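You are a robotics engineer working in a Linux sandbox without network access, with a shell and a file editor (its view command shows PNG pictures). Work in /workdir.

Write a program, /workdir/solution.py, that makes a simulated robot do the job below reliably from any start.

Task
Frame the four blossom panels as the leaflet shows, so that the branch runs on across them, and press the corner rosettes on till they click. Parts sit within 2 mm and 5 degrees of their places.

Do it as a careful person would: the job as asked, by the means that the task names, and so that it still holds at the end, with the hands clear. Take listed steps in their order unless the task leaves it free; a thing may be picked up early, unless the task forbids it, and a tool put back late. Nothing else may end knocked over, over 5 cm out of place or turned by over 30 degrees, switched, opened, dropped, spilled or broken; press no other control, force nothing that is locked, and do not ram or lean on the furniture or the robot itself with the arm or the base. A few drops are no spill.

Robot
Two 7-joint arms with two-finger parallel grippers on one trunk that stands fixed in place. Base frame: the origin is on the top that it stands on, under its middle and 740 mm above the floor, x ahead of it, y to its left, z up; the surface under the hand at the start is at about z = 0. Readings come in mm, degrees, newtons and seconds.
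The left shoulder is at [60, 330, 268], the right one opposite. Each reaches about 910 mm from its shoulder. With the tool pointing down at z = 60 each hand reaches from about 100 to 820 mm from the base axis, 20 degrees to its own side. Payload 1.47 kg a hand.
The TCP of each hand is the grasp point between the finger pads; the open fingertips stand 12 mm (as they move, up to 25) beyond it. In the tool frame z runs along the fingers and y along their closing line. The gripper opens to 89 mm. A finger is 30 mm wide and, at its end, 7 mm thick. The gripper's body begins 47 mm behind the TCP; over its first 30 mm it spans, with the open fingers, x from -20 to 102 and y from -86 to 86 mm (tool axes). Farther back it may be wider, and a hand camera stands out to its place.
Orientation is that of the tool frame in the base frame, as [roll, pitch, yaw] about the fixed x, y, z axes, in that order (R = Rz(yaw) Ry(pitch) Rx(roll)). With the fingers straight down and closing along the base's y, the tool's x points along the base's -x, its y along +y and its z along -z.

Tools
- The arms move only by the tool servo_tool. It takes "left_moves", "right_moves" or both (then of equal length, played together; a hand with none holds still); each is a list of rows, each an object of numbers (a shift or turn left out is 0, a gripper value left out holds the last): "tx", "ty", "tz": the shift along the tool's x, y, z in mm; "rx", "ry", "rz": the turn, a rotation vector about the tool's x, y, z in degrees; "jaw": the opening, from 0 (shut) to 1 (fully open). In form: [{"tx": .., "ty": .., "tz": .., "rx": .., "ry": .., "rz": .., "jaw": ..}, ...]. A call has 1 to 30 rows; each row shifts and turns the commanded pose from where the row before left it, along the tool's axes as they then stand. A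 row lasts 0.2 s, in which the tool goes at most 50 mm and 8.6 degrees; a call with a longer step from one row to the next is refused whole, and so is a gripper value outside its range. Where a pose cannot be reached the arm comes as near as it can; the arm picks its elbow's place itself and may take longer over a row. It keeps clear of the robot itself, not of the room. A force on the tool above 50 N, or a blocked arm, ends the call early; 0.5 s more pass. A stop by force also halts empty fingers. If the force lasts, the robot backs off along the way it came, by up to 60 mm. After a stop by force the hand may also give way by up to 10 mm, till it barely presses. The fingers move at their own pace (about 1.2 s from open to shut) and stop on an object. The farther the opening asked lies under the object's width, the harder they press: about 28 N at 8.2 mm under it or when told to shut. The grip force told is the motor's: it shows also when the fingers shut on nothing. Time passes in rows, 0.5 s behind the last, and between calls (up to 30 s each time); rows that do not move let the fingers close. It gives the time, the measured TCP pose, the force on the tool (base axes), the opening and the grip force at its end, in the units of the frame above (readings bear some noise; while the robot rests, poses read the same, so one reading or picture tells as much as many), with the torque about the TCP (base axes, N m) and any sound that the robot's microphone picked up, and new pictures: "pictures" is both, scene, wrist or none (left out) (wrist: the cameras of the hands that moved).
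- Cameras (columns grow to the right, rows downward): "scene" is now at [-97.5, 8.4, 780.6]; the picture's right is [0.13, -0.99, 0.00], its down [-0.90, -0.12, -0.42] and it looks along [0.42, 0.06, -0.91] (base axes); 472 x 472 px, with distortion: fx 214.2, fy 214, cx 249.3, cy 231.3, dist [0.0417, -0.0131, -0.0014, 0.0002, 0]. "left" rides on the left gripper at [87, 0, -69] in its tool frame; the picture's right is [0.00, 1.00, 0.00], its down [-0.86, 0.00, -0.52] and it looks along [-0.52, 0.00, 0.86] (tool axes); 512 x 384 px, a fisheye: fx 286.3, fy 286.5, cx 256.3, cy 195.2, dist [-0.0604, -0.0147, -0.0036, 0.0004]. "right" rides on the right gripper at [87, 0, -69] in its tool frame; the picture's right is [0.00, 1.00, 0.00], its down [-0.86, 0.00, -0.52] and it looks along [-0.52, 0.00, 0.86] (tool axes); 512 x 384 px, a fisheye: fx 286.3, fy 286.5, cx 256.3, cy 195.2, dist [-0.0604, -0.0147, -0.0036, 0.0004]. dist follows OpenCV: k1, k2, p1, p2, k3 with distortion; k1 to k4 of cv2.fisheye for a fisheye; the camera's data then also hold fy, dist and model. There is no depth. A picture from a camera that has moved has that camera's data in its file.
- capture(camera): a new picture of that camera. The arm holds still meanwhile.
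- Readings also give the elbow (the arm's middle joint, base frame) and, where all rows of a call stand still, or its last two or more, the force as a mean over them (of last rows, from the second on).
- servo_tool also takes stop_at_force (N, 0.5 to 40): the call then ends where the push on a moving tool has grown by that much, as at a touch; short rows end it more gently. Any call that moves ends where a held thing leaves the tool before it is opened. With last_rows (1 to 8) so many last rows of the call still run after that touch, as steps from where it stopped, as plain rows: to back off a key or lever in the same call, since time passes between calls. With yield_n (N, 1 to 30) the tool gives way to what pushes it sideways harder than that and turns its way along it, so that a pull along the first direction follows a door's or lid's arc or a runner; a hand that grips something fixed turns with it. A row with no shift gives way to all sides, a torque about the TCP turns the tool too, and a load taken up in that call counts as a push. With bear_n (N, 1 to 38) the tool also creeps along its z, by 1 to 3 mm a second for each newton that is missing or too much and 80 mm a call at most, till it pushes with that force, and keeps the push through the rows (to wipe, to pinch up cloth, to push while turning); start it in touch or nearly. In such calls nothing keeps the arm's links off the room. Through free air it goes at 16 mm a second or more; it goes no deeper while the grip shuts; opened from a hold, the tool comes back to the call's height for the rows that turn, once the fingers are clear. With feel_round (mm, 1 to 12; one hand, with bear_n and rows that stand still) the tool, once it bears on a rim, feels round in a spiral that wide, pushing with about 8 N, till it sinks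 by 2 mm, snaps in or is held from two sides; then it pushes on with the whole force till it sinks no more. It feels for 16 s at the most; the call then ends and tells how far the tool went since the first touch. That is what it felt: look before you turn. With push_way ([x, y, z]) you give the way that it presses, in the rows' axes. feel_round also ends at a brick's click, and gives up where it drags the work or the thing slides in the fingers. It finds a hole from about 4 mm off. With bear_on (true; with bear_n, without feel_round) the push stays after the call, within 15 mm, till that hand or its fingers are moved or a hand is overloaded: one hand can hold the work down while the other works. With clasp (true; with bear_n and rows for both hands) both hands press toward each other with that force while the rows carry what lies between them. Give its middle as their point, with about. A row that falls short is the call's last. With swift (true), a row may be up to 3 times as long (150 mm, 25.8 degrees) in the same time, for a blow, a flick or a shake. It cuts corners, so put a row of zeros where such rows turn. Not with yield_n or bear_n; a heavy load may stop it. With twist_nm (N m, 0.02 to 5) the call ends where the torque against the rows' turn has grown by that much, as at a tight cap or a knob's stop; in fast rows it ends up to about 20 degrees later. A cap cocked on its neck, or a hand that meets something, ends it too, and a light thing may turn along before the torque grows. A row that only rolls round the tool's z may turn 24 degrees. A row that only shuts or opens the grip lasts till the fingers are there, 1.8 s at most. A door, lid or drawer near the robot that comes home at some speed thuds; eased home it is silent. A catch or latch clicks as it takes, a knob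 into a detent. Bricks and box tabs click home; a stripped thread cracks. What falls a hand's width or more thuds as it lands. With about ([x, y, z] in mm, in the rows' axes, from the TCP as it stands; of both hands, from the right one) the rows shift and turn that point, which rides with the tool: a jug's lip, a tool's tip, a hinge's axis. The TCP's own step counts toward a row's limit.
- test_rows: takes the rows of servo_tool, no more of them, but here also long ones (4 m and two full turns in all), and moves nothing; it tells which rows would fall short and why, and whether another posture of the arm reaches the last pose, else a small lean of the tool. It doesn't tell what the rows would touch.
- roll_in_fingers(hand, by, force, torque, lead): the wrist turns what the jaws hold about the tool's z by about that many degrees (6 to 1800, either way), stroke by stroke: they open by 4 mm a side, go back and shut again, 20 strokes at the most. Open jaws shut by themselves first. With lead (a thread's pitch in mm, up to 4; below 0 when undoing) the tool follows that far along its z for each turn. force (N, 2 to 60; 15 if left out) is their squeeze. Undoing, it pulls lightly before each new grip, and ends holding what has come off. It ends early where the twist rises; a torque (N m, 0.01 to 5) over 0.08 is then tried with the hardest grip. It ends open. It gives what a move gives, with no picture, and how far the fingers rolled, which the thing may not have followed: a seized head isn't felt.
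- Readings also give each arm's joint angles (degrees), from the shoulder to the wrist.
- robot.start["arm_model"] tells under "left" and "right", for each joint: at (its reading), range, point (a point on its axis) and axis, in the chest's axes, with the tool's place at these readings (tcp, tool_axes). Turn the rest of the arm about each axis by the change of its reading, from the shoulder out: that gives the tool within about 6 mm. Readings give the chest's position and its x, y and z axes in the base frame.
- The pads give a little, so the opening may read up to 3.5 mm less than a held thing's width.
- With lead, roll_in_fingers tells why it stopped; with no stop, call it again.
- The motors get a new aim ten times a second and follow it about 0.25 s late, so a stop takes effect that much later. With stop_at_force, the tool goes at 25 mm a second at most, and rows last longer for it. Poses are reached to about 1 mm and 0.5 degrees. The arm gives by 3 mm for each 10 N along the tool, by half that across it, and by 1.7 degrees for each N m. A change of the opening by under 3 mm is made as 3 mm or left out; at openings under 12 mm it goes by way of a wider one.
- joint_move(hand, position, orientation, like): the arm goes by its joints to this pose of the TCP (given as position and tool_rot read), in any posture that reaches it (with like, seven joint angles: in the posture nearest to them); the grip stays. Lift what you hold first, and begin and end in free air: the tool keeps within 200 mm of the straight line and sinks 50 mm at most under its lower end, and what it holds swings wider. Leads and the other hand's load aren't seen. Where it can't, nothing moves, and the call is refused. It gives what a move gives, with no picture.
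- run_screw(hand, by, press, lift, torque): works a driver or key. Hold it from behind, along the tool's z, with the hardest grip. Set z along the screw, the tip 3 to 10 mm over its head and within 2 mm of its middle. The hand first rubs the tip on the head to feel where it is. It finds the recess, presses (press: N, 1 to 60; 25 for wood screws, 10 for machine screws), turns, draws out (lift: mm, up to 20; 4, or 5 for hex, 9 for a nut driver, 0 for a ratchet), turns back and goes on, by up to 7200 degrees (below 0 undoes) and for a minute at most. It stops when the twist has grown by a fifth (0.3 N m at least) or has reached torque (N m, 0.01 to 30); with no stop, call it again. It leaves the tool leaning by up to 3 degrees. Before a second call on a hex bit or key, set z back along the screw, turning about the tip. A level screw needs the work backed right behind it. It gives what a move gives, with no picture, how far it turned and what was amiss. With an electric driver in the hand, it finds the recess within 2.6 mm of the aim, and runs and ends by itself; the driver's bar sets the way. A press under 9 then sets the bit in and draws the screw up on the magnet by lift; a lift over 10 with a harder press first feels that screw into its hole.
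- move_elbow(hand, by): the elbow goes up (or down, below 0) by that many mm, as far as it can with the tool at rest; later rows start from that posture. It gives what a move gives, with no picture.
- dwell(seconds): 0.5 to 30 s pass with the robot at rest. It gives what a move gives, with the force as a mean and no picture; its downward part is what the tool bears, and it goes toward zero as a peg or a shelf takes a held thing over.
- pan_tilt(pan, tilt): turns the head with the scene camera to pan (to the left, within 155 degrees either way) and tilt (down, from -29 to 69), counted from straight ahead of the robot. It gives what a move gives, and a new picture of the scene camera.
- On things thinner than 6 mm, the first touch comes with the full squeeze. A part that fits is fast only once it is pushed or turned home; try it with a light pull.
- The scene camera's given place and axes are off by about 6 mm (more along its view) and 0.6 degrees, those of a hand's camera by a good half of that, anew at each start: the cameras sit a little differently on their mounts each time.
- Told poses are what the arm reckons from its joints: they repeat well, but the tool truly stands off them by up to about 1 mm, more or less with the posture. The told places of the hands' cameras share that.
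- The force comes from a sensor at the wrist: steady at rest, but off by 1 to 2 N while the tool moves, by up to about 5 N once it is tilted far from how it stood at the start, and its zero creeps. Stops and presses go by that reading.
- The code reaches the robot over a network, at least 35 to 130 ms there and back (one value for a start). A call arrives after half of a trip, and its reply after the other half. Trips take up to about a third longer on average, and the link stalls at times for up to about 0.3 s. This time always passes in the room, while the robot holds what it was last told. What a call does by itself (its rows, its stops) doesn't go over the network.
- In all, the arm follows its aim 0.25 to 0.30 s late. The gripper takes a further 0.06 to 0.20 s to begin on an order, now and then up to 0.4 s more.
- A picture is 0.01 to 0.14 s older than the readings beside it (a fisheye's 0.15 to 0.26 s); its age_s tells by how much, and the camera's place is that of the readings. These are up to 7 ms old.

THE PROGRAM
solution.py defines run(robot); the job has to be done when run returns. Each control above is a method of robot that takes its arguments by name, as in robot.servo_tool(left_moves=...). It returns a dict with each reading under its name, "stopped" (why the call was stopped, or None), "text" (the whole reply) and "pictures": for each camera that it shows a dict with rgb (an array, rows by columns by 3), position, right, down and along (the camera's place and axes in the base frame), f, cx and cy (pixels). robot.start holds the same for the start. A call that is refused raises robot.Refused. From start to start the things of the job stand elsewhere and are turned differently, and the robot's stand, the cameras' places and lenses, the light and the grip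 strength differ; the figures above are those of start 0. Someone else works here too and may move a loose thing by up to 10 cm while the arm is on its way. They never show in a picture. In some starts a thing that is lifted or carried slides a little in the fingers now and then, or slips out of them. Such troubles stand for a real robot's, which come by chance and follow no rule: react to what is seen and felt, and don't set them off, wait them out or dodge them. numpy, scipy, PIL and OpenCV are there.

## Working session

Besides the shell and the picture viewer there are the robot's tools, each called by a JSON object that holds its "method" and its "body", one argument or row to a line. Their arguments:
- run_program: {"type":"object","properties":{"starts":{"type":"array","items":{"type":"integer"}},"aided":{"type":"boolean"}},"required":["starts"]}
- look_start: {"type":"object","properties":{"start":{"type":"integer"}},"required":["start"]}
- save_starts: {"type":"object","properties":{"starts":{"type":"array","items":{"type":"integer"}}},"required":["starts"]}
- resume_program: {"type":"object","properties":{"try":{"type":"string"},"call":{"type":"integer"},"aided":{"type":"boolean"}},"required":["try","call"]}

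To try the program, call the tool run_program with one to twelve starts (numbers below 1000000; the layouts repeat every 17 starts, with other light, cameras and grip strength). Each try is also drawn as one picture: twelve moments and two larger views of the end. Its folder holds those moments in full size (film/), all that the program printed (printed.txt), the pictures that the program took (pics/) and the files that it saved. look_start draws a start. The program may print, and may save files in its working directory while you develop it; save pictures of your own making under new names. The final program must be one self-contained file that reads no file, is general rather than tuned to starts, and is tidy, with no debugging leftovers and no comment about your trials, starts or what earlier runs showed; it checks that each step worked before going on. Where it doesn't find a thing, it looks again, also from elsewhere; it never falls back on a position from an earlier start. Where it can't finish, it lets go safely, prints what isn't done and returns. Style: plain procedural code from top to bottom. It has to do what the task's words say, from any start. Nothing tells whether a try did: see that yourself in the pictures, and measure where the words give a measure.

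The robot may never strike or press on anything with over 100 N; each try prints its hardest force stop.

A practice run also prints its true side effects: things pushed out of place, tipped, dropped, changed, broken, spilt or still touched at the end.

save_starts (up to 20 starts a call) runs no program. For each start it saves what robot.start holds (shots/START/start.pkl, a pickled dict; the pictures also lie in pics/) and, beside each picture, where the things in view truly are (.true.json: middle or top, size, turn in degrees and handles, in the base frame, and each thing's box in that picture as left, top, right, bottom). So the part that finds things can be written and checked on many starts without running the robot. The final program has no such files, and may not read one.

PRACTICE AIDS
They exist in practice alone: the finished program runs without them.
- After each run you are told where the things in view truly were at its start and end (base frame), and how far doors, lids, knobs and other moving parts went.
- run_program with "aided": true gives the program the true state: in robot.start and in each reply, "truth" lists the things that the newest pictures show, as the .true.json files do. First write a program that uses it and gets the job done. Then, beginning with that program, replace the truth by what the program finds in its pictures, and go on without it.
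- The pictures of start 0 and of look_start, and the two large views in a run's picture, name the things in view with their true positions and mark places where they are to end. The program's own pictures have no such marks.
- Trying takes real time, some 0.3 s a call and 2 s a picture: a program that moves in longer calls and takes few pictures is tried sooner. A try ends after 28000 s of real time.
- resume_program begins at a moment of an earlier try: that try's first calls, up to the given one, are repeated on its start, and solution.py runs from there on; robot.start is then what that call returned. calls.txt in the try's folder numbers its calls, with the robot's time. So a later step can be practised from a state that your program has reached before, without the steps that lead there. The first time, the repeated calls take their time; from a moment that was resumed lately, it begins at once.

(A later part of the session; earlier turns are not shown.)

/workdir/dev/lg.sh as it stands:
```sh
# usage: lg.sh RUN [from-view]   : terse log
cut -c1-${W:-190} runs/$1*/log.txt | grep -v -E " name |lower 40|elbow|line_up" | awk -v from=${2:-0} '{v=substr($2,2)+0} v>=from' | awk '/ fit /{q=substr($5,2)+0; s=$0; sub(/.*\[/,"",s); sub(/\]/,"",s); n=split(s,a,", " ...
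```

{"method": "run_program", "body": {
  "starts": [148,149,150,151,152,153,154,155,156,157,158,159],
  "aided": true
}}

```text
start 148: the program ran to its end; ended at 1205 s after 834 calls; force stops 0; side effects: none; picture: runs/029_start148/film.png
truly, at the start (base frame, mm): frame back board middle [266.0, 99.0, 20.0], turned 32.0 degrees; white blossom panel middle [597.0, -146.0, 9.0], turned 119.0 degrees; pink blossom panel middle [333.0, -168.0, 9.0], turned -139.0 degrees; red blossom panel middle [541.0, -361.0, 9.0], turned 13.0 degrees; blue blossom panel middle [284.0, -416.0, 9.0], turned 108.0 degrees; long gilt moulding middle [391.0, 296.0, 10.0], turned 3.0 degrees; short gilt moulding middle [357.0, 429.0, 10.0], turned -3.0 degrees; long gilt moulding middle [395.0, 365.0, 10.0], turned 5.0 degrees; short gilt moulding middle [394.0, 571.0, 10.0], turned -108.0 degrees; corner rosette middle [532.0, -32.0, 8.0], turned 167.0 degrees; corner rosette middle [174.0, -169.0, 8.0], turned 6.0 degrees; corner rosette middle [365.0, -322.0, 8.0], turned -50.0 degrees; corner rosette middle [287.0, -289.0, 8.0], turned -18.0 degrees; leaflet middle [661.0, 148.0, 133.0], turned -90.0 degrees
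truly, at the end (base frame, mm): frame back board middle [266.0, 99.0, 20.0], turned 32.0 degrees; white blossom panel middle [345.0, 147.0, 18.0], turned -148.0 degrees; pink blossom panel middle [292.0, 115.0, 18.0], turned -148.0 degrees; red blossom panel middle [240.0, 81.0, 18.0], turned -148.0 degrees; blue blossom panel middle [186.0, 52.0, 18.0], turned -148.0 degrees; long gilt moulding middle [219.0, 173.0, 22.0], turned 32.0 degrees; short gilt moulding middle [379.0, 170.0, 22.0], turned -58.0 degrees; long gilt moulding middle [313.0, 23.0, 22.0], turned -148.0 degrees; short gilt moulding middle [153.0, 27.0, 22.0], turned 122.0 degrees; corner rosette middle [333.0, 244.0, 40.0], turned 168.0 degrees; corner rosette middle [427.0, 95.0, 40.0], turned 31.0 degrees; corner rosette middle [106.0, 102.0, 40.0], turned 33.0 degrees; corner rosette middle [199.0, -47.0, 40.0], turned 32.0 degrees
Trouble: stopped in row 17 (right hand): the held thing left the tool; the commanded pose is now the measured one
Trouble: stopped in row 5 (left hand): the held thing left the tool; the commanded pose is now the measured one
Trouble: stopped in row 4 (left hand): the held thing left the tool; the commanded pose is now the measured one
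 1205 v154 END cpu 129 {'panel': 4, 'long': 2, 'short': 2, 'rosette': 4}

start 149: the program ran to its end; ended at 1032 s after 683 calls; force stops 0; side effects: none; picture: runs/029_start149/film.png
truly, at the start (base frame, mm): frame back board middle [367.0, 66.0, 20.0], turned 79.0 degrees; white blossom panel middle [348.0, -322.0, 9.0], turned -151.0 degrees; pink blossom panel middle [150.0, 36.0, 9.0], turned -156.0 degrees; red blossom panel middle [414.0, -192.0, 9.0], turned 96.0 degrees; blue blossom panel middle [184.0, -204.0, 9.0], turned -73.0 degrees; long gilt moulding middle [280.0, 470.0, 10.0], turned -168.0 degrees; short gilt moulding middle [330.0, 316.0, 10.0], turned 0.0 degrees; long gilt moulding middle [319.0, 269.0, 10.0], turned 3.0 degrees; short gilt moulding middle [265.0, 389.0, 10.0], turned -176.0 degrees; corner rosette middle [244.0, -365.0, 8.0], turned -44.0 degrees; corner rosette middle [528.0, -373.0, 8.0], turned 68.0 degrees; corner rosette middle [153.0, -76.0, 8.0], turned -15.0 degrees; corner rosette middle [332.0, -497.0, 8.0], turned 125.0 degrees; leaflet middle [607.0, 7.0, 133.0], turned -90.0 degrees
truly, at the end (base frame, mm): frame back board middle [367.0, 66.0, 20.0], turned 78.0 degrees; white blossom panel middle [386.0, 157.0, 18.0], turned -101.0 degrees; pink blossom panel middle [373.0, 96.0, 18.0], turned -102.0 degrees; red blossom panel middle [362.0, 35.0, 18.0], turned -102.0 degrees; blue blossom panel middle [345.0, -25.0, 18.0], turned -102.0 degrees; long gilt moulding middle [453.0, 48.0, 22.0], turned 79.0 degrees; short gilt moulding middle [340.0, -66.0, 22.0], turned -12.0 degrees; long gilt moulding middle [280.0, 84.0, 22.0], turned -102.0 degrees; short gilt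 moulding middle [394.0, 197.0, 22.0], turned 168.0 degrees; corner rosette middle [308.0, 215.0, 40.0], turned 123.0 degrees; corner rosette middle [480.0, 179.0, 40.0], turned 123.0 degrees; corner rosette middle [254.0, -48.0, 40.0], turned -11.0 degrees; corner rosette middle [426.0, -83.0, 40.0], turned -146.0 degrees
Trouble: the panel does not lie in its seat
 1032 v127 END cpu 83 {'panel': 4, 'long': 2, 'short': 2, 'rosette': 4}

start 150: the program ran to its end; ended at 2133 s after 2588 calls; force stops 0; side effects: none; picture: runs/029_start150/film.png
truly, at the start (base frame, mm): frame back board middle [357.0, 242.0, 20.0], turned 116.0 degrees; white blossom panel middle [211.0, -124.0, 9.0], turned -158.0 degrees; pink blossom panel middle [245.0, 39.0, 9.0], turned -139.0 degrees; red blossom panel middle [377.0, -127.0, 9.0], turned 31.0 degrees; blue blossom panel middle [76.0, 140.0, 9.0], turned -23.0 degrees; long gilt moulding middle [578.0, 284.0, 10.0], turned -50.0 degrees; short gilt moulding middle [761.0, 499.0, 10.0], turned -73.0 degrees; long gilt moulding middle [559.0, 400.0, 10.0], turned 142.0 degrees; short gilt moulding middle [700.0, 376.0, 10.0], turned -57.0 degrees; corner rosette middle [302.0, -291.0, 8.0], turned 56.0 degrees; corner rosette middle [44.0, -125.0, 8.0], turned 104.0 degrees; corner rosette middle [76.0, -53.0, 8.0], turned -77.0 degrees; corner rosette middle [137.0, -2.0, 8.0], turned 173.0 degrees; leaflet middle [650.0, -13.0, 133.0], turned -135.0 degrees
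truly, at the end (base frame, mm): frame back board middle [357.0, 243.0, 20.0], turned 116.0 degrees; white blossom panel middle [317.0, 326.0, 18.0], turned -64.0 degrees; pink blossom panel middle [344.0, 270.0, 18.0], turned -64.0 degrees; red blossom panel middle [371.0, 216.0, 18.0], turned -64.0 degrees; blue blossom panel middle [396.0, 158.0, 18.0], turned -64.0 degrees; long gilt moulding middle [437.0, 282.0, 22.0], turned -64.0 degrees; short gilt moulding middle [298.0, 363.0, 22.0], turned 26.0 degrees; long gilt moulding middle [278.0, 204.0, 22.0], turned 116.0 degrees; short gilt moulding middle [416.0, 123.0, 22.0], turned 26.0 degrees; corner rosette middle [337.0, 84.0, 40.0], turned 117.0 degrees; corner rosette middle [378.0, 402.0, 40.0], turned -153.0 degrees; corner rosette middle [219.0, 324.0, 40.0], turned -62.0 degrees; corner rosette middle [495.0, 161.0, 40.0], turned 161.0 degrees
Trouble: the fingers met something above the panel
Trouble: the panel has slipped out of the fingers
Trouble: stopped in row 5 (right hand): the held thing left the tool; the commanded pose is now the measured one
Trouble: stopped in row 3 (left hand): the arm was blocked; the commanded pose is now the measured one
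Trouble: stopped in row 26 (left hand): the arm was blocked (hand on something outside); the commanded pose is now the measured one
Trouble: stopped in row 28 (left hand): the arm was blocked (forearm on something outside); the commanded pose is now the measured one
 2133 v175 END cpu 373 {'panel': 4, 'long': 2, 'short': 2, 'rosette': 4}

start 151: the program ran to its end; ended at 768 s after 561 calls; force stops 0; side effects: none; picture: runs/029_start151/film.png
truly, at the start (base frame, mm): frame back board middle [341.0, -5.0, 20.0], turned 95.0 degrees; white blossom panel middle [531.0, -380.0, 9.0], turned -176.0 degrees; pink blossom panel middle [391.0, -473.0, 9.0], turned 73.0 degrees; red blossom panel middle [502.0, -66.0, 9.0], turned 9.0 degrees; blue blossom panel middle [353.0, -299.0, 9.0], turned -63.0 degrees; long gilt moulding middle [351.0, 207.0, 10.0], turned 3.0 degrees; short gilt moulding middle [397.0, 327.0, 10.0], turned 0.0 degrees; long gilt moulding middle [400.0, 274.0, 10.0], turned 0.0 degrees; short gilt moulding middle [366.0, 390.0, 10.0], turned 178.0 degrees; corner rosette middle [232.0, -442.0, 8.0], turned 106.0 degrees; corner rosette middle [129.0, -18.0, 8.0], turned 51.0 degrees; corner rosette middle [529.0, -233.0, 8.0], turned -69.0 degrees; corner rosette middle [478.0, -194.0, 8.0], turned -89.0 degrees; leaflet middle [667.0, 84.0, 133.0], turned -91.0 degrees
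truly, at the end (base frame, mm): frame back board middle [341.0, -5.0, 20.0], turned 95.0 degrees; white blossom panel middle [334.0, 88.0, 18.0], turned -85.0 degrees; pink blossom panel middle [339.0, 26.0, 18.0], turned -85.0 degrees; red blossom panel middle [344.0, -35.0, 18.0], turned -85.0 degrees; blue blossom panel middle [346.0, -97.0, 18.0], turned -85.0 degrees; long gilt moulding middle [253.0, -11.0, 22.0], turned 95.0 degrees; short gilt moulding middle [330.0, 129.0, 22.0], turned 4.0 degrees; long gilt moulding middle [429.0, 2.0, 22.0], turned -85.0 degrees; short gilt moulding middle [352.0, -138.0, 22.0], turned -175.0 degrees; corner rosette middle [418.0, 136.0, 40.0], turned 138.0 degrees; corner rosette middle [264.0, -145.0, 40.0], turned 50.0 degrees; corner rosette middle [243.0, 122.0, 40.0], turned 3.0 degrees; corner rosette middle [440.0, -131.0, 40.0], turned -86.0 degrees
Trouble: the fingers met something above the panel
  768 v100 END cpu 48 {'panel': 4, 'long': 2, 'short': 2, 'rosette': 4}

start 152: the program ran to its end; ended at 953 s after 667 calls; force stops 0; side effects: none; picture: runs/029_start152/film.png
truly, at the start (base frame, mm): frame back board middle [276.0, 19.0, 20.0], turned -12.0 degrees; white blossom panel middle [482.0, -297.0, 9.0], turned 94.0 degrees; pink blossom panel middle [210.0, -188.0, 9.0], turned -89.0 degrees; red blossom panel middle [616.0, -153.0, 9.0], turned 79.0 degrees; blue blossom panel middle [248.0, -408.0, 9.0], turned -166.0 degrees; long gilt moulding middle [397.0, 197.0, 10.0], turned 174.0 degrees; short gilt moulding middle [423.0, 337.0, 10.0], turned 3.0 degrees; long gilt moulding middle [399.0, 262.0, 10.0], turned 2.0 degrees; short gilt moulding middle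 [379.0, 442.0, 10.0], turned -148.0 degrees; corner rosette middle [405.0, -507.0, 8.0], turned -136.0 degrees; corner rosette middle [370.0, -277.0, 8.0], turned 0.0 degrees; corner rosette middle [380.0, -422.0, 8.0], turned -114.0 degrees; corner rosette middle [555.0, -413.0, 8.0], turned 9.0 degrees; leaflet middle [664.0, 113.0, 133.0], turned -91.0 degrees
truly, at the end (base frame, mm): frame back board middle [276.0, 18.0, 20.0], turned -12.0 degrees; white blossom panel middle [185.0, 37.0, 18.0], turned -12.0 degrees; pink blossom panel middle [246.0, 25.0, 18.0], turned -12.0 degrees; red blossom panel middle [307.0, 13.0, 18.0], turned -12.0 degrees; blue blossom panel middle [367.0, -3.0, 18.0], turned -12.0 degrees; long gilt moulding middle [259.0, -68.0, 22.0], turned 168.0 degrees; short gilt moulding middle [408.0, -9.0, 22.0], turned -102.0 degrees; long gilt moulding middle [295.0, 105.0, 22.0], turned -12.0 degrees; short gilt moulding middle [145.0, 45.0, 22.0], turned 79.0 degrees; corner rosette middle [163.0, 132.0, 40.0], turned -57.0 degrees; corner rosette middle [390.0, -95.0, 40.0], turned 32.0 degrees; corner rosette middle [425.0, 77.0, 40.0], turned -56.0 degrees; corner rosette middle [127.0, -41.0, 40.0], turned 34.0 degrees
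Trouble: the fingers met something above the panel
  953 v108 END cpu 56 {'panel': 4, 'long': 2, 'short': 2, 'rosette': 4}

start 153: the program ran to its end; ended at 714 s after 527 calls; force stops 0; side effects: none; picture: runs/029_start153/film.png
truly, at the start (base frame, mm): frame back board middle [266.0, 78.0, 20.0], turned -93.0 degrees; white blossom panel middle [507.0, -244.0, 9.0], turned -65.0 degrees; pink blossom panel middle [294.0, -148.0, 9.0], turned -101.0 degrees; red blossom panel middle [458.0, 55.0, 9.0], turned -4.0 degrees; blue blossom panel middle [487.0, -407.0, 9.0], turned 150.0 degrees; long gilt moulding middle [302.0, 278.0, 10.0], turned -3.0 degrees; short gilt moulding middle [351.0, 408.0, 10.0], turned 180.0 degrees; long gilt moulding middle [274.0, 360.0, 10.0], turned -3.0 degrees; short gilt moulding middle [339.0, 559.0, 10.0], turned 98.0 degrees; corner rosette middle [270.0, -314.0, 8.0], turned 31.0 degrees; corner rosette middle [63.0, -172.0, 8.0], turned -54.0 degrees; corner rosette middle [159.0, -206.0, 8.0], turned -160.0 degrees; corner rosette middle [331.0, -226.0, 8.0], turned 110.0 degrees; leaflet middle [665.0, 125.0, 133.0], turned -89.0 degrees
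truly, at the end (base frame, mm): frame back board middle [265.0, 78.0, 20.0], turned -93.0 degrees; white blossom panel middle [270.0, 171.0, 18.0], turned -93.0 degrees; pink blossom panel middle [267.0, 109.0, 18.0], turned -93.0 degrees; red blossom panel middle [264.0, 48.0, 18.0], turned -93.0 degrees; blue blossom panel middle [257.0, -14.0, 18.0], turned -93.0 degrees; long gilt moulding middle [353.0, 73.0, 22.0], turned -93.0 degrees; short gilt moulding middle [258.0, -56.0, 22.0], turned 177.0 degrees; long gilt moulding middle [177.0, 83.0, 22.0], turned -93.0 degrees; short gilt moulding middle [272.0, 212.0, 22.0], turned -3.0 degrees; corner rosette middle [346.0, -60.0, 40.0], turned 41.0 degrees; corner rosette middle [185.0, 217.0, 40.0], turned -93.0 degrees; corner rosette middle [360.0, 207.0, 40.0], turned 132.0 degrees; corner rosette middle [170.0, -51.0, 40.0], turned 87.0 degrees
  714 v91 END cpu 44 {'panel': 4, 'long': 2, 'short': 2, 'rosette': 4}

start 154: the program ran to its end; ended at 939 s after 696 calls; force stops 0; side effects: none; picture: runs/029_start154/film.png
truly, at the start (base frame, mm): frame back board middle [330.0, 150.0, 20.0], turned -90.0 degrees; white blossom panel middle [441.0, -141.0, 9.0], turned 83.0 degrees; pink blossom panel middle [237.0, -82.0, 9.0], turned -61.0 degrees; red blossom panel middle [435.0, -52.0, 9.0], turned 84.0 degrees; blue blossom panel middle [254.0, -214.0, 9.0], turned -94.0 degrees; long gilt moulding middle [302.0, 346.0, 10.0], turned 7.0 degrees; short gilt moulding middle [373.0, 597.0, 10.0], turned -12.0 degrees; long gilt moulding middle [247.0, 443.0, 10.0], turned -13.0 degrees; short gilt moulding middle [308.0, 531.0, 10.0], turned 2.0 degrees; corner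 rosette middle [572.0, -201.0, 8.0], turned 155.0 degrees; corner rosette middle [124.0, 34.0, 8.0], turned -116.0 degrees; corner rosette middle [219.0, -339.0, 8.0], turned 140.0 degrees; corner rosette middle [358.0, -278.0, 8.0], turned 89.0 degrees; leaflet middle [618.0, 207.0, 133.0], turned -91.0 degrees
truly, at the end (base frame, mm): frame back board middle [311.0, 156.0, 20.0], turned -86.0 degrees; white blossom panel middle [305.0, 248.0, 18.0], turned -86.0 degrees; pink blossom panel middle [310.0, 187.0, 18.0], turned -86.0 degrees; red blossom panel middle [314.0, 126.0, 18.0], turned -86.0 degrees; blue blossom panel middle [315.0, 63.0, 18.0], turned -86.0 degrees; long gilt moulding middle [400.0, 162.0, 22.0], turned -86.0 degrees; short gilt moulding middle [301.0, 290.0, 22.0], turned 4.0 degrees; long gilt moulding middle [223.0, 149.0, 22.0], turned -86.0 degrees; short gilt moulding middle [321.0, 22.0, 22.0], turned 4.0 degrees; corner rosette middle [390.0, 296.0, 40.0], turned -132.0 degrees; corner rosette middle [408.0, 29.0, 40.0], turned -130.0 degrees; corner rosette middle [233.0, 16.0, 40.0], turned 50.0 degrees; corner rosette middle [214.0, 284.0, 40.0], turned 51.0 degrees
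Trouble: the long will not go in
  939 v126 END cpu 61 {'panel': 4, 'long': 2, 'short': 2, 'rosette': 4}

start 155: the program ran to its end; ended at 1126 s after 774 calls; force stops 0; side effects: none; picture: runs/029_start155/film.png
truly, at the start (base frame, mm): frame back board middle [341.0, 110.0, 20.0], turned 26.0 degrees; white blossom panel middle [394.0, -420.0, 9.0], turned -143.0 degrees; pink blossom panel middle [253.0, -101.0, 9.0], turned -87.0 degrees; red blossom panel middle [559.0, -193.0, 9.0], turned 75.0 degrees; blue blossom panel middle [349.0, -191.0, 9.0], turned -100.0 degrees; long gilt moulding middle [338.0, 309.0, 10.0], turned 2.0 degrees; short gilt moulding middle [380.0, 416.0, 10.0], turned 0.0 degrees; long gilt moulding middle [409.0, 369.0, 10.0], turned -1.0 degrees; short gilt moulding middle [409.0, 509.0, 10.0], turned -179.0 degrees; corner rosette middle [224.0, -221.0, 8.0], turned 158.0 degrees; corner rosette middle [360.0, -281.0, 8.0], turned -87.0 degrees; corner rosette middle [139.0, -256.0, 8.0], turned 124.0 degrees; corner rosette middle [526.0, -298.0, 8.0], turned 87.0 degrees; leaflet middle [659.0, 88.0, 133.0], turned -92.0 degrees
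truly, at the end (base frame, mm): frame back board middle [340.0, 110.0, 20.0], turned 26.0 degrees; white blossom panel middle [424.0, 151.0, 18.0], turned -154.0 degrees; pink blossom panel middle [368.0, 124.0, 18.0], turned -154.0 degrees; red blossom panel middle [312.0, 96.0, 18.0], turned -154.0 degrees; blue blossom panel middle [255.0, 72.0, 18.0], turned -154.0 degrees; long gilt moulding middle [379.0, 31.0, 22.0], turned 26.0 degrees; short gilt moulding middle [461.0, 168.0, 22.0], turned 116.0 degrees; long gilt moulding middle [301.0, 189.0, 22.0], turned -154.0 degrees; short gilt moulding middle [219.0, 52.0, 22.0], turned 116.0 degrees; corner rosette middle [499.0, 89.0, 40.0], turned -154.0 degrees; corner rosette middle [181.0, 131.0, 40.0], turned -19.0 degrees; corner rosette middle [258.0, -27.0, 40.0], turned 161.0 degrees; corner rosette middle [422.0, 248.0, 40.0], turned 117.0 degrees
Trouble: the panel is not where it was
Trouble: the long does not sit in the fingers as it should
Trouble: the short does not sit in the fingers as it should
 1126 v143 END cpu 103 {'panel': 4, 'long': 2, 'short': 2, 'rosette': 4}

start 156: the program ran to its end; ended at 827 s after 574 calls; force stops 0; side effects: none; picture: runs/029_start156/film.png
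truly, at the start (base frame, mm): frame back board middle [331.0, -13.0, 20.0], turned -14.0 degrees; white blossom panel middle [477.0, -487.0, 9.0], turned -111.0 degrees; pink blossom panel middle [250.0, -224.0, 9.0], turned -62.0 degrees; red blossom panel middle [425.0, -218.0, 9.0], turned 87.0 degrees; blue blossom panel middle [526.0, -329.0, 9.0], turned 129.0 degrees; long gilt moulding middle [341.0, 179.0, 10.0], turned -3.0 degrees; short gilt moulding middle [385.0, 464.0, 10.0], turned -17.0 degrees; long gilt moulding middle [297.0, 254.0, 10.0], turned 8.0 degrees; short gilt moulding middle [394.0, 349.0, 10.0], turned 8.0 degrees; corner rosette middle [282.0, -312.0, 8.0], turned -149.0 degrees; corner rosette middle [408.0, -291.0, 8.0], turned 89.0 degrees; corner rosette middle [600.0, -229.0, 8.0], turned -73.0 degrees; corner rosette middle [349.0, -346.0, 8.0], turned -58.0 degrees; leaflet middle [663.0, 58.0, 133.0], turned -90.0 degrees
truly, at the end (base frame, mm): frame back board middle [330.0, -14.0, 20.0], turned -14.0 degrees; white blossom panel middle [240.0, 8.0, 18.0], turned -14.0 degrees; pink blossom panel middle [300.0, -6.0, 18.0], turned -14.0 degrees; red blossom panel middle [361.0, -20.0, 18.0], turned -13.0 degrees; blue blossom panel middle [420.0, -38.0, 18.0], turned -14.0 degrees; long gilt moulding middle [309.0, -99.0, 22.0], turned -14.0 degrees; short gilt moulding middle [200.0, 19.0, 22.0], turned -104.0 degrees; long gilt moulding middle [351.0, 72.0, 22.0], turned 166.0 degrees; short gilt moulding middle [460.0, -46.0, 22.0], turned -104.0 degrees; corner rosette middle [179.0, -67.0, 40.0], turned -148.0 degrees; corner rosette middle [481.0, 40.0, 40.0], turned 122.0 degrees; corner rosette middle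 [221.0, 104.0, 40.0], turned -12.0 degrees; corner rosette middle [439.0, -131.0, 40.0], turned -60.0 degrees
Trouble: the panel is not where it was
  827 v100 END cpu 49 {'panel': 4, 'long': 2, 'short': 2, 'rosette': 4}

start 157: the program ran to its end; ended at 811 s after 581 calls; force stops 0; side effects: none; picture: runs/029_start157/film.png
truly, at the start (base frame, mm): frame back board middle [284.0, -49.0, 20.0], turned -1.0 degrees; white blossom panel middle [650.0, -335.0, 9.0], turned -147.0 degrees; pink blossom panel middle [169.0, -242.0, 9.0], turned -176.0 degrees; red blossom panel middle [286.0, -576.0, 9.0], turned -104.0 degrees; blue blossom panel middle [92.0, -539.0, 9.0], turned 147.0 degrees; long gilt moulding middle [401.0, 115.0, 10.0], turned 1.0 degrees; short gilt moulding middle [404.0, 258.0, 10.0], turned 4.0 degrees; long gilt moulding middle [379.0, 164.0, 10.0], turned -2.0 degrees; short gilt moulding middle [348.0, 380.0, 10.0], turned -3.0 degrees; corner rosette middle [348.0, -206.0, 8.0], turned -88.0 degrees; corner rosette middle [337.0, -466.0, 8.0], turned -90.0 degrees; corner rosette middle [135.0, -412.0, 8.0], turned 130.0 degrees; corner rosette middle [351.0, -291.0, 8.0], turned 53.0 degrees; leaflet middle [667.0, -20.0, 133.0], turned -92.0 degrees
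truly, at the end (base frame, mm): frame back board middle [284.0, -50.0, 20.0], turned 0.0 degrees; white blossom panel middle [377.0, -50.0, 18.0], turned 180.0 degrees; pink blossom panel middle [315.0, -49.0, 18.0], turned 180.0 degrees; red blossom panel middle [253.0, -51.0, 18.0], turned 180.0 degrees; blue blossom panel middle [191.0, -47.0, 18.0], turned 180.0 degrees; long gilt moulding middle [285.0, 39.0, 22.0], turned 0.0 degrees; short gilt moulding middle [419.0, -50.0, 22.0], turned -90.0 degrees; long gilt moulding middle [284.0, -138.0, 22.0], turned 0.0 degrees; short gilt moulding middle [150.0, -49.0, 22.0], turned -90.0 degrees; corner rosette middle [418.0, 38.0, 40.0], turned -45.0 degrees; corner rosette middle [150.0, -137.0, 40.0], turned -2.0 degrees; corner rosette middle [418.0, -138.0, 40.0], turned 179.0 degrees; corner rosette middle [150.0, 39.0, 40.0], turned 134.0 degrees
  811 v95 END cpu 47 {'panel': 4, 'long': 2, 'short': 2, 'rosette': 4}

start 158: the program ran to its end; ended at 765 s after 557 calls; force stops 0; side effects: none; picture: runs/029_start158/film.png
truly, at the start (base frame, mm): frame back board middle [365.0, 200.0, 20.0], turned -175.0 degrees; white blossom panel middle [615.0, -208.0, 9.0], turned 96.0 degrees; pink blossom panel middle [285.0, -39.0, 9.0], turned -160.0 degrees; red blossom panel middle [534.0, -98.0, 9.0], turned 94.0 degrees; blue blossom panel middle [487.0, -381.0, 9.0], turned 95.0 degrees; long gilt moulding middle [406.0, 528.0, 10.0], turned -6.0 degrees; short gilt moulding middle [366.0, 425.0, 10.0], turned -2.0 degrees; long gilt moulding middle [356.0, 360.0, 10.0], turned -2.0 degrees; short gilt moulding middle [397.0, 469.0, 10.0], turned 0.0 degrees; corner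 rosette middle [203.0, -300.0, 8.0], turned 91.0 degrees; corner rosette middle [340.0, -227.0, 8.0], turned 11.0 degrees; corner rosette middle [207.0, -119.0, 8.0], turned 35.0 degrees; corner rosette middle [229.0, -186.0, 8.0], turned 45.0 degrees; leaflet middle [666.0, 169.0, 133.0], turned -90.0 degrees
truly, at the end (base frame, mm): frame back board middle [364.0, 200.0, 20.0], turned -174.0 degrees; white blossom panel middle [457.0, 209.0, 18.0], turned -174.0 degrees; pink blossom panel middle [395.0, 203.0, 18.0], turned -174.0 degrees; red blossom panel middle [334.0, 197.0, 18.0], turned -174.0 degrees; blue blossom panel middle [272.0, 194.0, 18.0], turned -174.0 degrees; long gilt moulding middle [356.0, 288.0, 22.0], turned 6.0 degrees; short gilt moulding middle [498.0, 213.0, 22.0], turned -85.0 degrees; long gilt moulding middle [374.0, 112.0, 22.0], turned 6.0 degrees; short gilt moulding middle [231.0, 187.0, 22.0], turned -84.0 degrees; corner rosette middle [506.0, 126.0, 40.0], turned 96.0 degrees; corner rosette middle [240.0, 99.0, 40.0], turned 7.0 degrees; corner rosette middle [489.0, 301.0, 40.0], turned 95.0 degrees; corner rosette middle [222.0, 274.0, 40.0], turned 7.0 degrees
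  765 v93 END cpu 50 {'panel': 4, 'long': 2, 'short': 2, 'rosette': 4}

start 159: the program ran to its end; ended at 936 s after 674 calls; force stops 0; side effects: none; picture: runs/029_start159/film.png
truly, at the start (base frame, mm): frame back board middle [396.0, 244.0, 20.0], turned -2.0 degrees; white blossom panel middle [401.0, -122.0, 9.0], turned -32.0 degrees; pink blossom panel middle [562.0, -208.0, 9.0], turned -169.0 degrees; red blossom panel middle [364.0, 62.0, 9.0], turned -128.0 degrees; blue blossom panel middle [149.0, -43.0, 9.0], turned -92.0 degrees; long gilt moulding middle [255.0, 402.0, 10.0], turned 0.0 degrees; short gilt moulding middle [388.0, 517.0, 10.0], turned 0.0 degrees; long gilt moulding middle [267.0, 455.0, 10.0], turned -4.0 degrees; short gilt moulding middle [304.0, 576.0, 10.0], turned -175.0 degrees; corner rosette middle [179.0, 115.0, 8.0], turned 110.0 degrees; corner rosette middle [281.0, -276.0, 8.0], turned 16.0 degrees; corner rosette middle [218.0, -280.0, 8.0], turned -7.0 degrees; corner rosette middle [187.0, -200.0, 8.0], turned 3.0 degrees; leaflet middle [669.0, 219.0, 133.0], turned -91.0 degrees
truly, at the end (base frame, mm): frame back board middle [392.0, 243.0, 20.0], turned -1.0 degrees; white blossom panel middle [299.0, 246.0, 18.0], turned -2.0 degrees; pink blossom panel middle [361.0, 244.0, 18.0], turned -1.0 degrees; red blossom panel middle [423.0, 243.0, 18.0], turned -1.0 degrees; blue blossom panel middle [484.0, 238.0, 18.0], turned -1.0 degrees; long gilt moulding middle [394.0, 331.0, 22.0], turned -2.0 degrees; short gilt moulding middle [526.0, 240.0, 22.0], turned -92.0 degrees; long gilt moulding middle [389.0, 155.0, 22.0], turned -2.0 degrees; short gilt moulding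 middle [257.0, 247.0, 22.0], turned 89.0 degrees; corner rosette middle [255.0, 159.0, 40.0], turned 89.0 degrees; corner rosette middle [260.0, 335.0, 40.0], turned -1.0 degrees; corner rosette middle [528.0, 328.0, 40.0], turned 43.0 degrees; corner rosette middle [523.0, 152.0, 40.0], turned -44.0 degrees
Trouble: the panel is not where it was
  936 v129 END cpu 62 {'panel': 4, 'long': 2, 'short': 2, 'rosette': 4}
```

View /workdir/runs/029_start148/film.png

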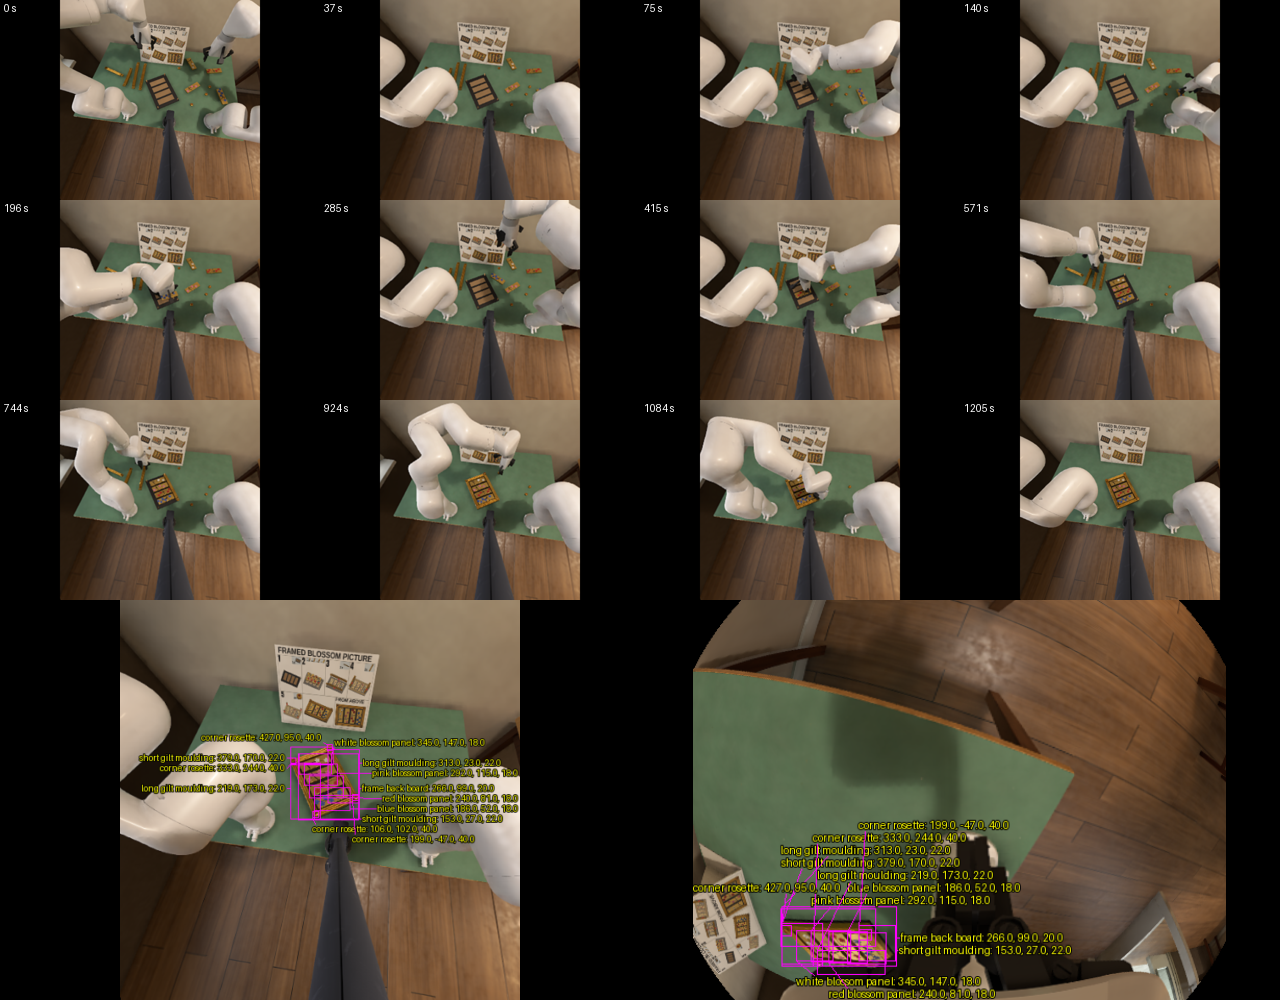

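```bash
cd /workdir && sh dev/lg.sh 029_start150 | grep -v -E "TEST|no travel|fit |line_up|off_seat|lower|grip" | cut -c1-220
```

```text
   98 v12 mounts 13 [[3.5, 1.85, 2.03, 0.04, 0.27, -0.0], [-2.75, -0.54, 0.81, 0.18, -0.1, 0.21]]
   98 v12 parts [('long', 559.0, 400.0, -0.0, -39), ('long', 578.0, 285.0, -0.0, -50), ('red', 377.0, -128.0, 0.0, 121), ('white', 211.0, -124.0, 1.0, -67), ('pink', 245.0, 39.0, 1.0, -49), 
   98 v12 PLAN red [377.0, -128.0] ('direct', 0.7, 'left', 'gap', 61, 'shift', 18.0, 'pick', [538.0, -55.0, 30.0, -3.0, -0.0], 'put', [344.0, -18.0, 39.0, -136.0, 0.0])
  122 v13 TROUBLE the fingers met something above the panel
  163 v20 parts [('long', 559.0, 401.0, -0.0, -38), ('long', 578.0, 284.0, 0.0, -50), ('red', 420.0, -158.0, 1.0, 120), ('white', 210.0, -125.0, -0.0, -68), ('pink', 244.0, 39.0, 1.0, -50), 
  163 v20 PLAN red [420.0, -158.0] ('relay', 1.9, 'right', 'gap', 61, 'shift', 50.0, 'pick', [398.0, 33.0, 31.0, -93.0, -0.0], 'put', [308.0, 19.0, 30.0, 86.0, 0.0])
  214 v22 PLAN red [338.0, -179.0] ('direct', 0.6, 'right', 'gap', 61, 'shift', 18.0, 'pick', [321.0, 32.0, 30.0, -107.0, 0.0], 'put', [612.0, 61.0, 39.0, -35.0, 0.0])
  255 v28 DONE red
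  262 v28 PLAN pink [244.0, 39.0] ('direct', 0.9, 'left', 'gap', 61, 'shift', 18.0, 'pick', [327.0, -58.0, 30.0, 8.0, -0.0], 'put', [276.0, -14.0, 39.0, 40.0, -0.0])
  301 v34 DONE pink
  301 v34 PLAN white [210.0, -125.0] ('direct', 1.0, 'left', 'gap', 61, 'shift', 4.0, 'pick', [475.0, -72.0, 30.0, 4.0, 0.0], 'put', [253.0, -2.0, 39.0, 28.0, -0.0])
  351 v44 DONE white
  359 v44 PLAN blue [76.0, 143.0] ('direct', 4.3, 'right', 'gap', 61, 'shift', 24.0, 'pick', [451.0, 89.0, 33.0, -22.0, -15.0], 'put', [574.0, 56.0, 42.0, -30.0, -15.0])
  378 v45   !! right stopped in row 1 (right hand): the held thing left the tool; the commanded pose is now the measured one None [66.6, 119.7, 90.1] 1
  378 v46 TROUBLE the panel has slipped out of the fingers
  439 v51 LOCATE blue 0.36 (0, 0) [0.36, 0.91, 0.36, 0.14] [71.6, 128.2, 1.5] [0.7, 0.7, 66.2] 5
  497 v59 parts [('long', 559.0, 400.0, -1.0, -38), ('long', 578.0, 284.0, -0.0, -50), ('blue', 70.0, 128.0, 0.0, 66), ('short', 701.0, 376.0, -0.0, -57), ('short', 760.0, 500.0, -0.0, -73),
  497 v59 PLAN blue [70.0, 128.0] ('direct', 0.1, 'right', 'gap', 61, 'shift', 18.0, 'pick', [442.0, 90.0, 30.0, -24.0, 0.0], 'put', [578.0, 56.0, 39.0, -30.0, 0.0])
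  556 v69 DONE blue
  565 v69 PLAN long [578.0, 284.0] ('direct', 0.6, 'left', 'gap', 39, 'shift', 50.0, 'pick', [557.0, -9.0, 36.0, -41.0, 0.0], 'put', [410.0, -13.0, 48.0, -51.0, -0.0])
  606 v73   rock False [459.6, 236.7, 53.2] F [-1.0, -1.7, -0.8]
  611 v75 DONE long
  611 v75 PLAN long [559.0, 400.0] ('direct', 0.2, 'left', 'gap', 39, 'shift', 50.0, 'pick', [540.0, 4.0, 36.0, -43.0, 0.0], 'put', [295.0, -35.0, 49.0, -28.0, -0.0])
  642 v79   rock False [299.0, 158.2, 52.7] F [2.3, -0.4, -0.8]
  647 v81 DONE long
  647 v81 PLAN short [701.0, 376.0] ('direct', 0.6, 'left', 'gap', 39, 'shift', 8.0, 'pick', [646.0, 4.0, 36.0, -61.0, 0.0], 'put', [417.0, -29.0, 49.0, 56.0, 0.0])
  681 v85   rock False [423.8, 124.1, 52.7] F [-0.1, 1.9, -0.6]
  685 v87 DONE short
  685 v87 PLAN short [760.0, 500.0] ('direct', 2.7, 'left', 'gap', 39, 'shift', 8.0, 'pick', [721.0, 13.0, 36.0, -86.0, 0.0], 'put', [247.0, 8.0, 48.0, 18.0, -0.0])
  719 v91   rock False [305.1, 366.9, 52.9] F [1.1, -2.4, -0.8]
  723 v93 DONE short
  730 v93 PLAN rosette [301.0, -292.0] ('direct', 1.1, 'right', 'gap', 39, 'shift', 0.0, 'pick', [244.0, 9.0, 27.0, -15.0, -0.0], 'put', [498.0, 56.0, 59.0, -7.0, -0.0])
  737 v94 PLAN rosette [301.0, -291.0] ('direct', 0.6, 'right', 'gap', 39, 'shift', 0.0, 'pick', [244.0, 9.0, 27.0, -22.0, 0.0], 'put', [498.0, 56.0, 59.0, -7.0, -0.0])
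  780 v100   !! right stopped in row 21 (right hand): the force on the tool changed by as much as was asked; the commanded pose now lies on the row's line, as far along as the tool got snap 
  781 v100   press (np.float64(46.809011669750575), 'snap')
  781 v100 DONE rosette
  786 v100 PLAN rosette [136.0, -3.0] ('direct', 0.7, 'right', 'gap', 39, 'shift', 0.0, 'pick', [336.0, 77.0, 27.0, -54.0, 0.0], 'put', [657.0, 48.0, 59.0, 0.0, 0.0])
  805 v101 PLAN rosette [136.0, -3.0] ('direct', 0.6, 'left', 'gap', 39, 'shift', 0.0, 'pick', [341.0, -77.0, 27.0, 47.0, -0.0], 'put', [467.0, -21.0, 59.0, -20.0, -0.0])
  855 v107   !! left stopped in row 20 (left hand): the force on the tool changed by as much as was asked; the commanded pose now lies on the row's line, as far along as the tool got snap [4
  856 v107   press (np.float64(47.13179037794988), 'snap')
  856 v107 DONE rosette
  856 v107 PLAN rosette [44.0, -127.0] ('direct', 0.1, 'left', 'gap', 39, 'shift', 0.0, 'pick', [457.0, -92.0, 27.0, -17.0, -0.0], 'put', [325.0, 13.0, 59.0, -9.0, -0.0])
  863 v108 PLAN rosette [45.0, -124.0] ('direct', 0.1, 'left', 'gap', 39, 'shift', 0.0, 'pick', [454.0, -92.0, 27.0, -7.0, 0.0], 'put', [325.0, 13.0, 59.0, -9.0, -0.0])
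  905 v114   !! left stopped in row 18 (left hand): the force on the tool changed by as much as was asked; the commanded pose now lies on the row's line, as far along as the tool got snap [3
  906 v114   press (np.float64(47.35389210379759), 'snap')
  906 v114 DONE rosette
  906 v114 PLAN rosette [75.0, -54.0] ('relay', 5.6, 'left', 'gap', 39, 'shift', 8.0, 'pick', [393.0, -88.0, 30.0, 8.0, 12.0], 'put', [360.0, -72.0, 30.0, 12.0, 12.0])
  918 v115 PLAN rosette [76.0, -53.0] ('relay', 5.6, 'left', 'gap', 39, 'shift', 8.0, 'pick', [391.0, -88.0, 30.0, -15.0, 12.0], 'put', [359.0, -73.0, 30.0, -32.0, 12.0])
  958 v117 PLAN rosette [165.0, -7.0] ('direct', 4.4, 'right', 'gap', 39, 'shift', 0.0, 'pick', [340.0, 72.0, 30.0, 3.0, 12.0], 'put', [673.0, 76.0, 62.0, -118.0, 12.0])
  978 v118   !! right stopped in row 5 (right hand): the held thing left the tool; the commanded pose is now the measured one None [164.0, -7.6, 86.8] 5
  978 v118 TROUBLE stopped in row 5 (right hand): the held thing left the tool; the commanded pose is now the measured one
 1026 v124 LOCATE rosette 0.85 (160, 0) [0.85, 0.95, 0.75, 0.75, 0.84] [191.2, -40.4, 0.0] [0.0, 0.0, 118.3] 6
 1051 v124 PLAN rosette [191.0, -40.0] ('relay', 11.3, 'right', 'gap', 39, 'shift', 2.0, 'pick', [319.0, 66.0, 31.0, 52.0, 32.0], 'put', [299.0, 19.0, 26.0, -124.0, -67.0])
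 1051 v124 STRAY PLAN rosette (11.3, 'right', 'gap', 39, 'grasp', [2.0, 0.0, 31.0], 'pick', [319.0, 66.0, 31.0, 52.0, 32.0, -0.0], 'put', [299.0, 19.0, 26.0, -124.0, -67.0, -0.0])
 1137 v129 LOCATE rosette 0.83 (160, 0) [0.83, 0.96, 0.72, 0.66, 0.82] [342.9, -282.5, 0.0] [0.0, 0.0, 145.0] 5
 1190 v129 PLAN rosette [343.0, -283.0] ('relay', 13.8, 'right', 'gap', 39, 'shift', 2.0, 'pick', [287.0, 10.0, 31.0, 90.0, 32.0], 'put', [304.0, 40.0, 26.0, -145.0, -67.0])
 1190 v129 STRAY PLAN rosette (13.8, 'right', 'gap', 39, 'grasp', [2.0, 0.0, 31.0], 'pick', [287.0, 10.0, 31.0, 90.0, 32.0, -0.0], 'put', [304.0, 40.0, 26.0, -145.0, -67.0, -0.0])
 1316 v134 LOCATE rosette 0.83 (160, 0) [0.83, 0.96, 0.7, 0.66, 0.81] [342.8, -282.5, 0.0] [0.0, 0.0, 92.4] 5
 1338 v134 PLAN rosette [343.0, -282.0] ('relay', 13.7, 'left', 'gap', 39, 'shift', 2.0, 'pick', [672.0, -65.0, 31.0, -157.0, 32.0], 'put', [603.0, -71.0, 26.0, -64.0, -67.0])
 1338 v134 STRAY PLAN rosette (13.7, 'left', 'gap', 39, 'grasp', [2.0, 0.0, 31.0], 'pick', [672.0, -65.0, 31.0, -157.0, 32.0, -0.0], 'put', [603.0, -71.0, 26.0, -64.0, -67.0, -0.0])
 1433 v139 LOCATE rosette 0.83 (160, 0) [0.83, 0.96, 0.71, 0.67, 0.81] [343.0, -282.5, 0.0] [0.0, 0.0, 104.7] 5
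 1470 v139 PLAN rosette [343.0, -283.0] ('relay', 11.3, 'left', 'gap', 39, 'shift', 2.0, 'pick', [673.0, -65.0, 31.0, -145.0, 32.0], 'put', [632.0, -63.0, 26.0, -42.0, -67.0])
 1470 v139 STRAY PLAN rosette (11.3, 'left', 'gap', 39, 'grasp', [2.0, 0.0, 31.0], 'pick', [673.0, -65.0, 31.0, -145.0, 32.0, -0.0], 'put', [632.0, -63.0, 26.0, -42.0, -67.0, -0.0])
 1572 v144 LOCATE rosette 0.89 (160, 0) [0.89, 0.96, 0.76, 0.75, 0.88] [334.1, -274.7, 0.0] [0.0, 0.0, 171.9] 5
 1588 v144 PLAN rosette [334.0, -275.0] ('relay', 12.9, 'left', 'gap', 39, 'shift', 2.0, 'pick', [663.0, -65.0, 31.0, 102.0, 32.0], 'put', [588.0, -68.0, 26.0, -67.0, -67.0])
 1588 v144 STRAY PLAN rosette (12.9, 'left', 'gap', 39, 'grasp', [2.0, 0.0, 31.0], 'pick', [663.0, -65.0, 31.0, 102.0, 32.0, -0.0], 'put', [588.0, -68.0, 26.0, -67.0, -67.0, -0.0])
 1730 v144   !! left stopped in row 3 (left hand): the arm was blocked; the commanded pose is now the measured one None [279.1, -217.1, 89.8] 4
 1730 v144 TROUBLE stopped in row 3 (left hand): the arm was blocked; the commanded pose is now the measured one
 1744 v144   !! left stopped in row 26 (left hand): the arm was blocked (hand on something outside); the commanded pose is now the measured one None [273.0, -210.5, 45.3] 30
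 1744 v144 TROUBLE stopped in row 26 (left hand): the arm was blocked (hand on something outside); the commanded pose is now the measured one
 1757 v144   !! left stopped in row 28 (left hand): the arm was blocked (forearm on something outside); the commanded pose is now the measured one None [276.2, -214.2, 24.2] 30
 1757 v144 TROUBLE stopped in row 28 (left hand): the arm was blocked (forearm on something outside); the commanded pose is now the measured one
 1818 v149 LOCATE rosette 0.88 (160, 0) [0.88, 0.96, 0.75, 0.74, 0.86] [290.4, -58.3, 0.0] [0.0, 0.0, -134.3] 5
 1838 v149 PLAN rosette [290.0, -58.0] ('relay', 9.7, 'left', 'gap', 39, 'shift', 2.0, 'pick', [452.0, -60.0, 31.0, -75.0, 32.0], 'put', [435.0, -57.0, 26.0, -48.0, -67.0])
 1838 v149 STRAY PLAN rosette (9.7, 'left', 'gap', 39, 'grasp', [2.0, 0.0, 31.0], 'pick', [452.0, -60.0, 31.0, -75.0, 32.0, -0.0], 'put', [435.0, -57.0, 26.0, -48.0, -67.0, -0.0])
 1916 v155 LOCATE rosette 0.84 (160, 0) [0.84, 0.95, 0.72, 0.74, 0.82] [309.4, -48.1, 0.0] [0.0, 0.0, -60.6] 6
 1938 v155 PLAN rosette [309.0, -48.0] ('relay', 10.1, 'left', 'gap', 39, 'shift', 2.0, 'pick', [455.0, -57.0, 31.0, -4.0, 32.0], 'put', [460.0, -48.0, 26.0, -57.0, -67.0])
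 1938 v155 STRAY PLAN rosette (10.1, 'left', 'gap', 39, 'grasp', [2.0, 0.0, 31.0], 'pick', [455.0, -57.0, 31.0, -4.0, 32.0, -0.0], 'put', [460.0, -48.0, 26.0, -57.0, -67.0, -0.0])
 2014 v161 LOCATE rosette 0.69 (0, 0) [0.69, 0.9, 0.68, 0.48, 0.65] [393.5, 50.3, 1.1] [2.8, -0.7, -174.1] 6
 2065 v168 parts [('rosette', 394.0, 51.0, -0.0, -143)]
 2074 v168 PLAN rosette [394.0, 51.0] ('direct', 4.9, 'right', 'gap', 39, 'shift', 0.0, 'pick', [507.0, 49.0, 30.0, -57.0, 12.0], 'put', [674.0, 76.0, 62.0, -73.0, 12.0])
 2085 v169 PLAN rosette [393.0, 51.0] ('direct', 4.4, 'right', 'gap', 39, 'shift', 0.0, 'pick', [506.0, 49.0, 30.0, -47.0, 12.0], 'put', [674.0, 76.0, 62.0, -73.0, 12.0])
 2126 v175   !! right stopped in row 24 (right hand): the force on the tool changed by as much as was asked; the commanded pose now lies on the row's line, as far along as the tool got snap 
 2127 v175   press (np.float64(47.094692594549045), 'snap')
 2127 v175 DONE rosette
 2133 v175 END cpu 373 {'panel': 4, 'long': 2, 'short': 2, 'rosette': 4}
```

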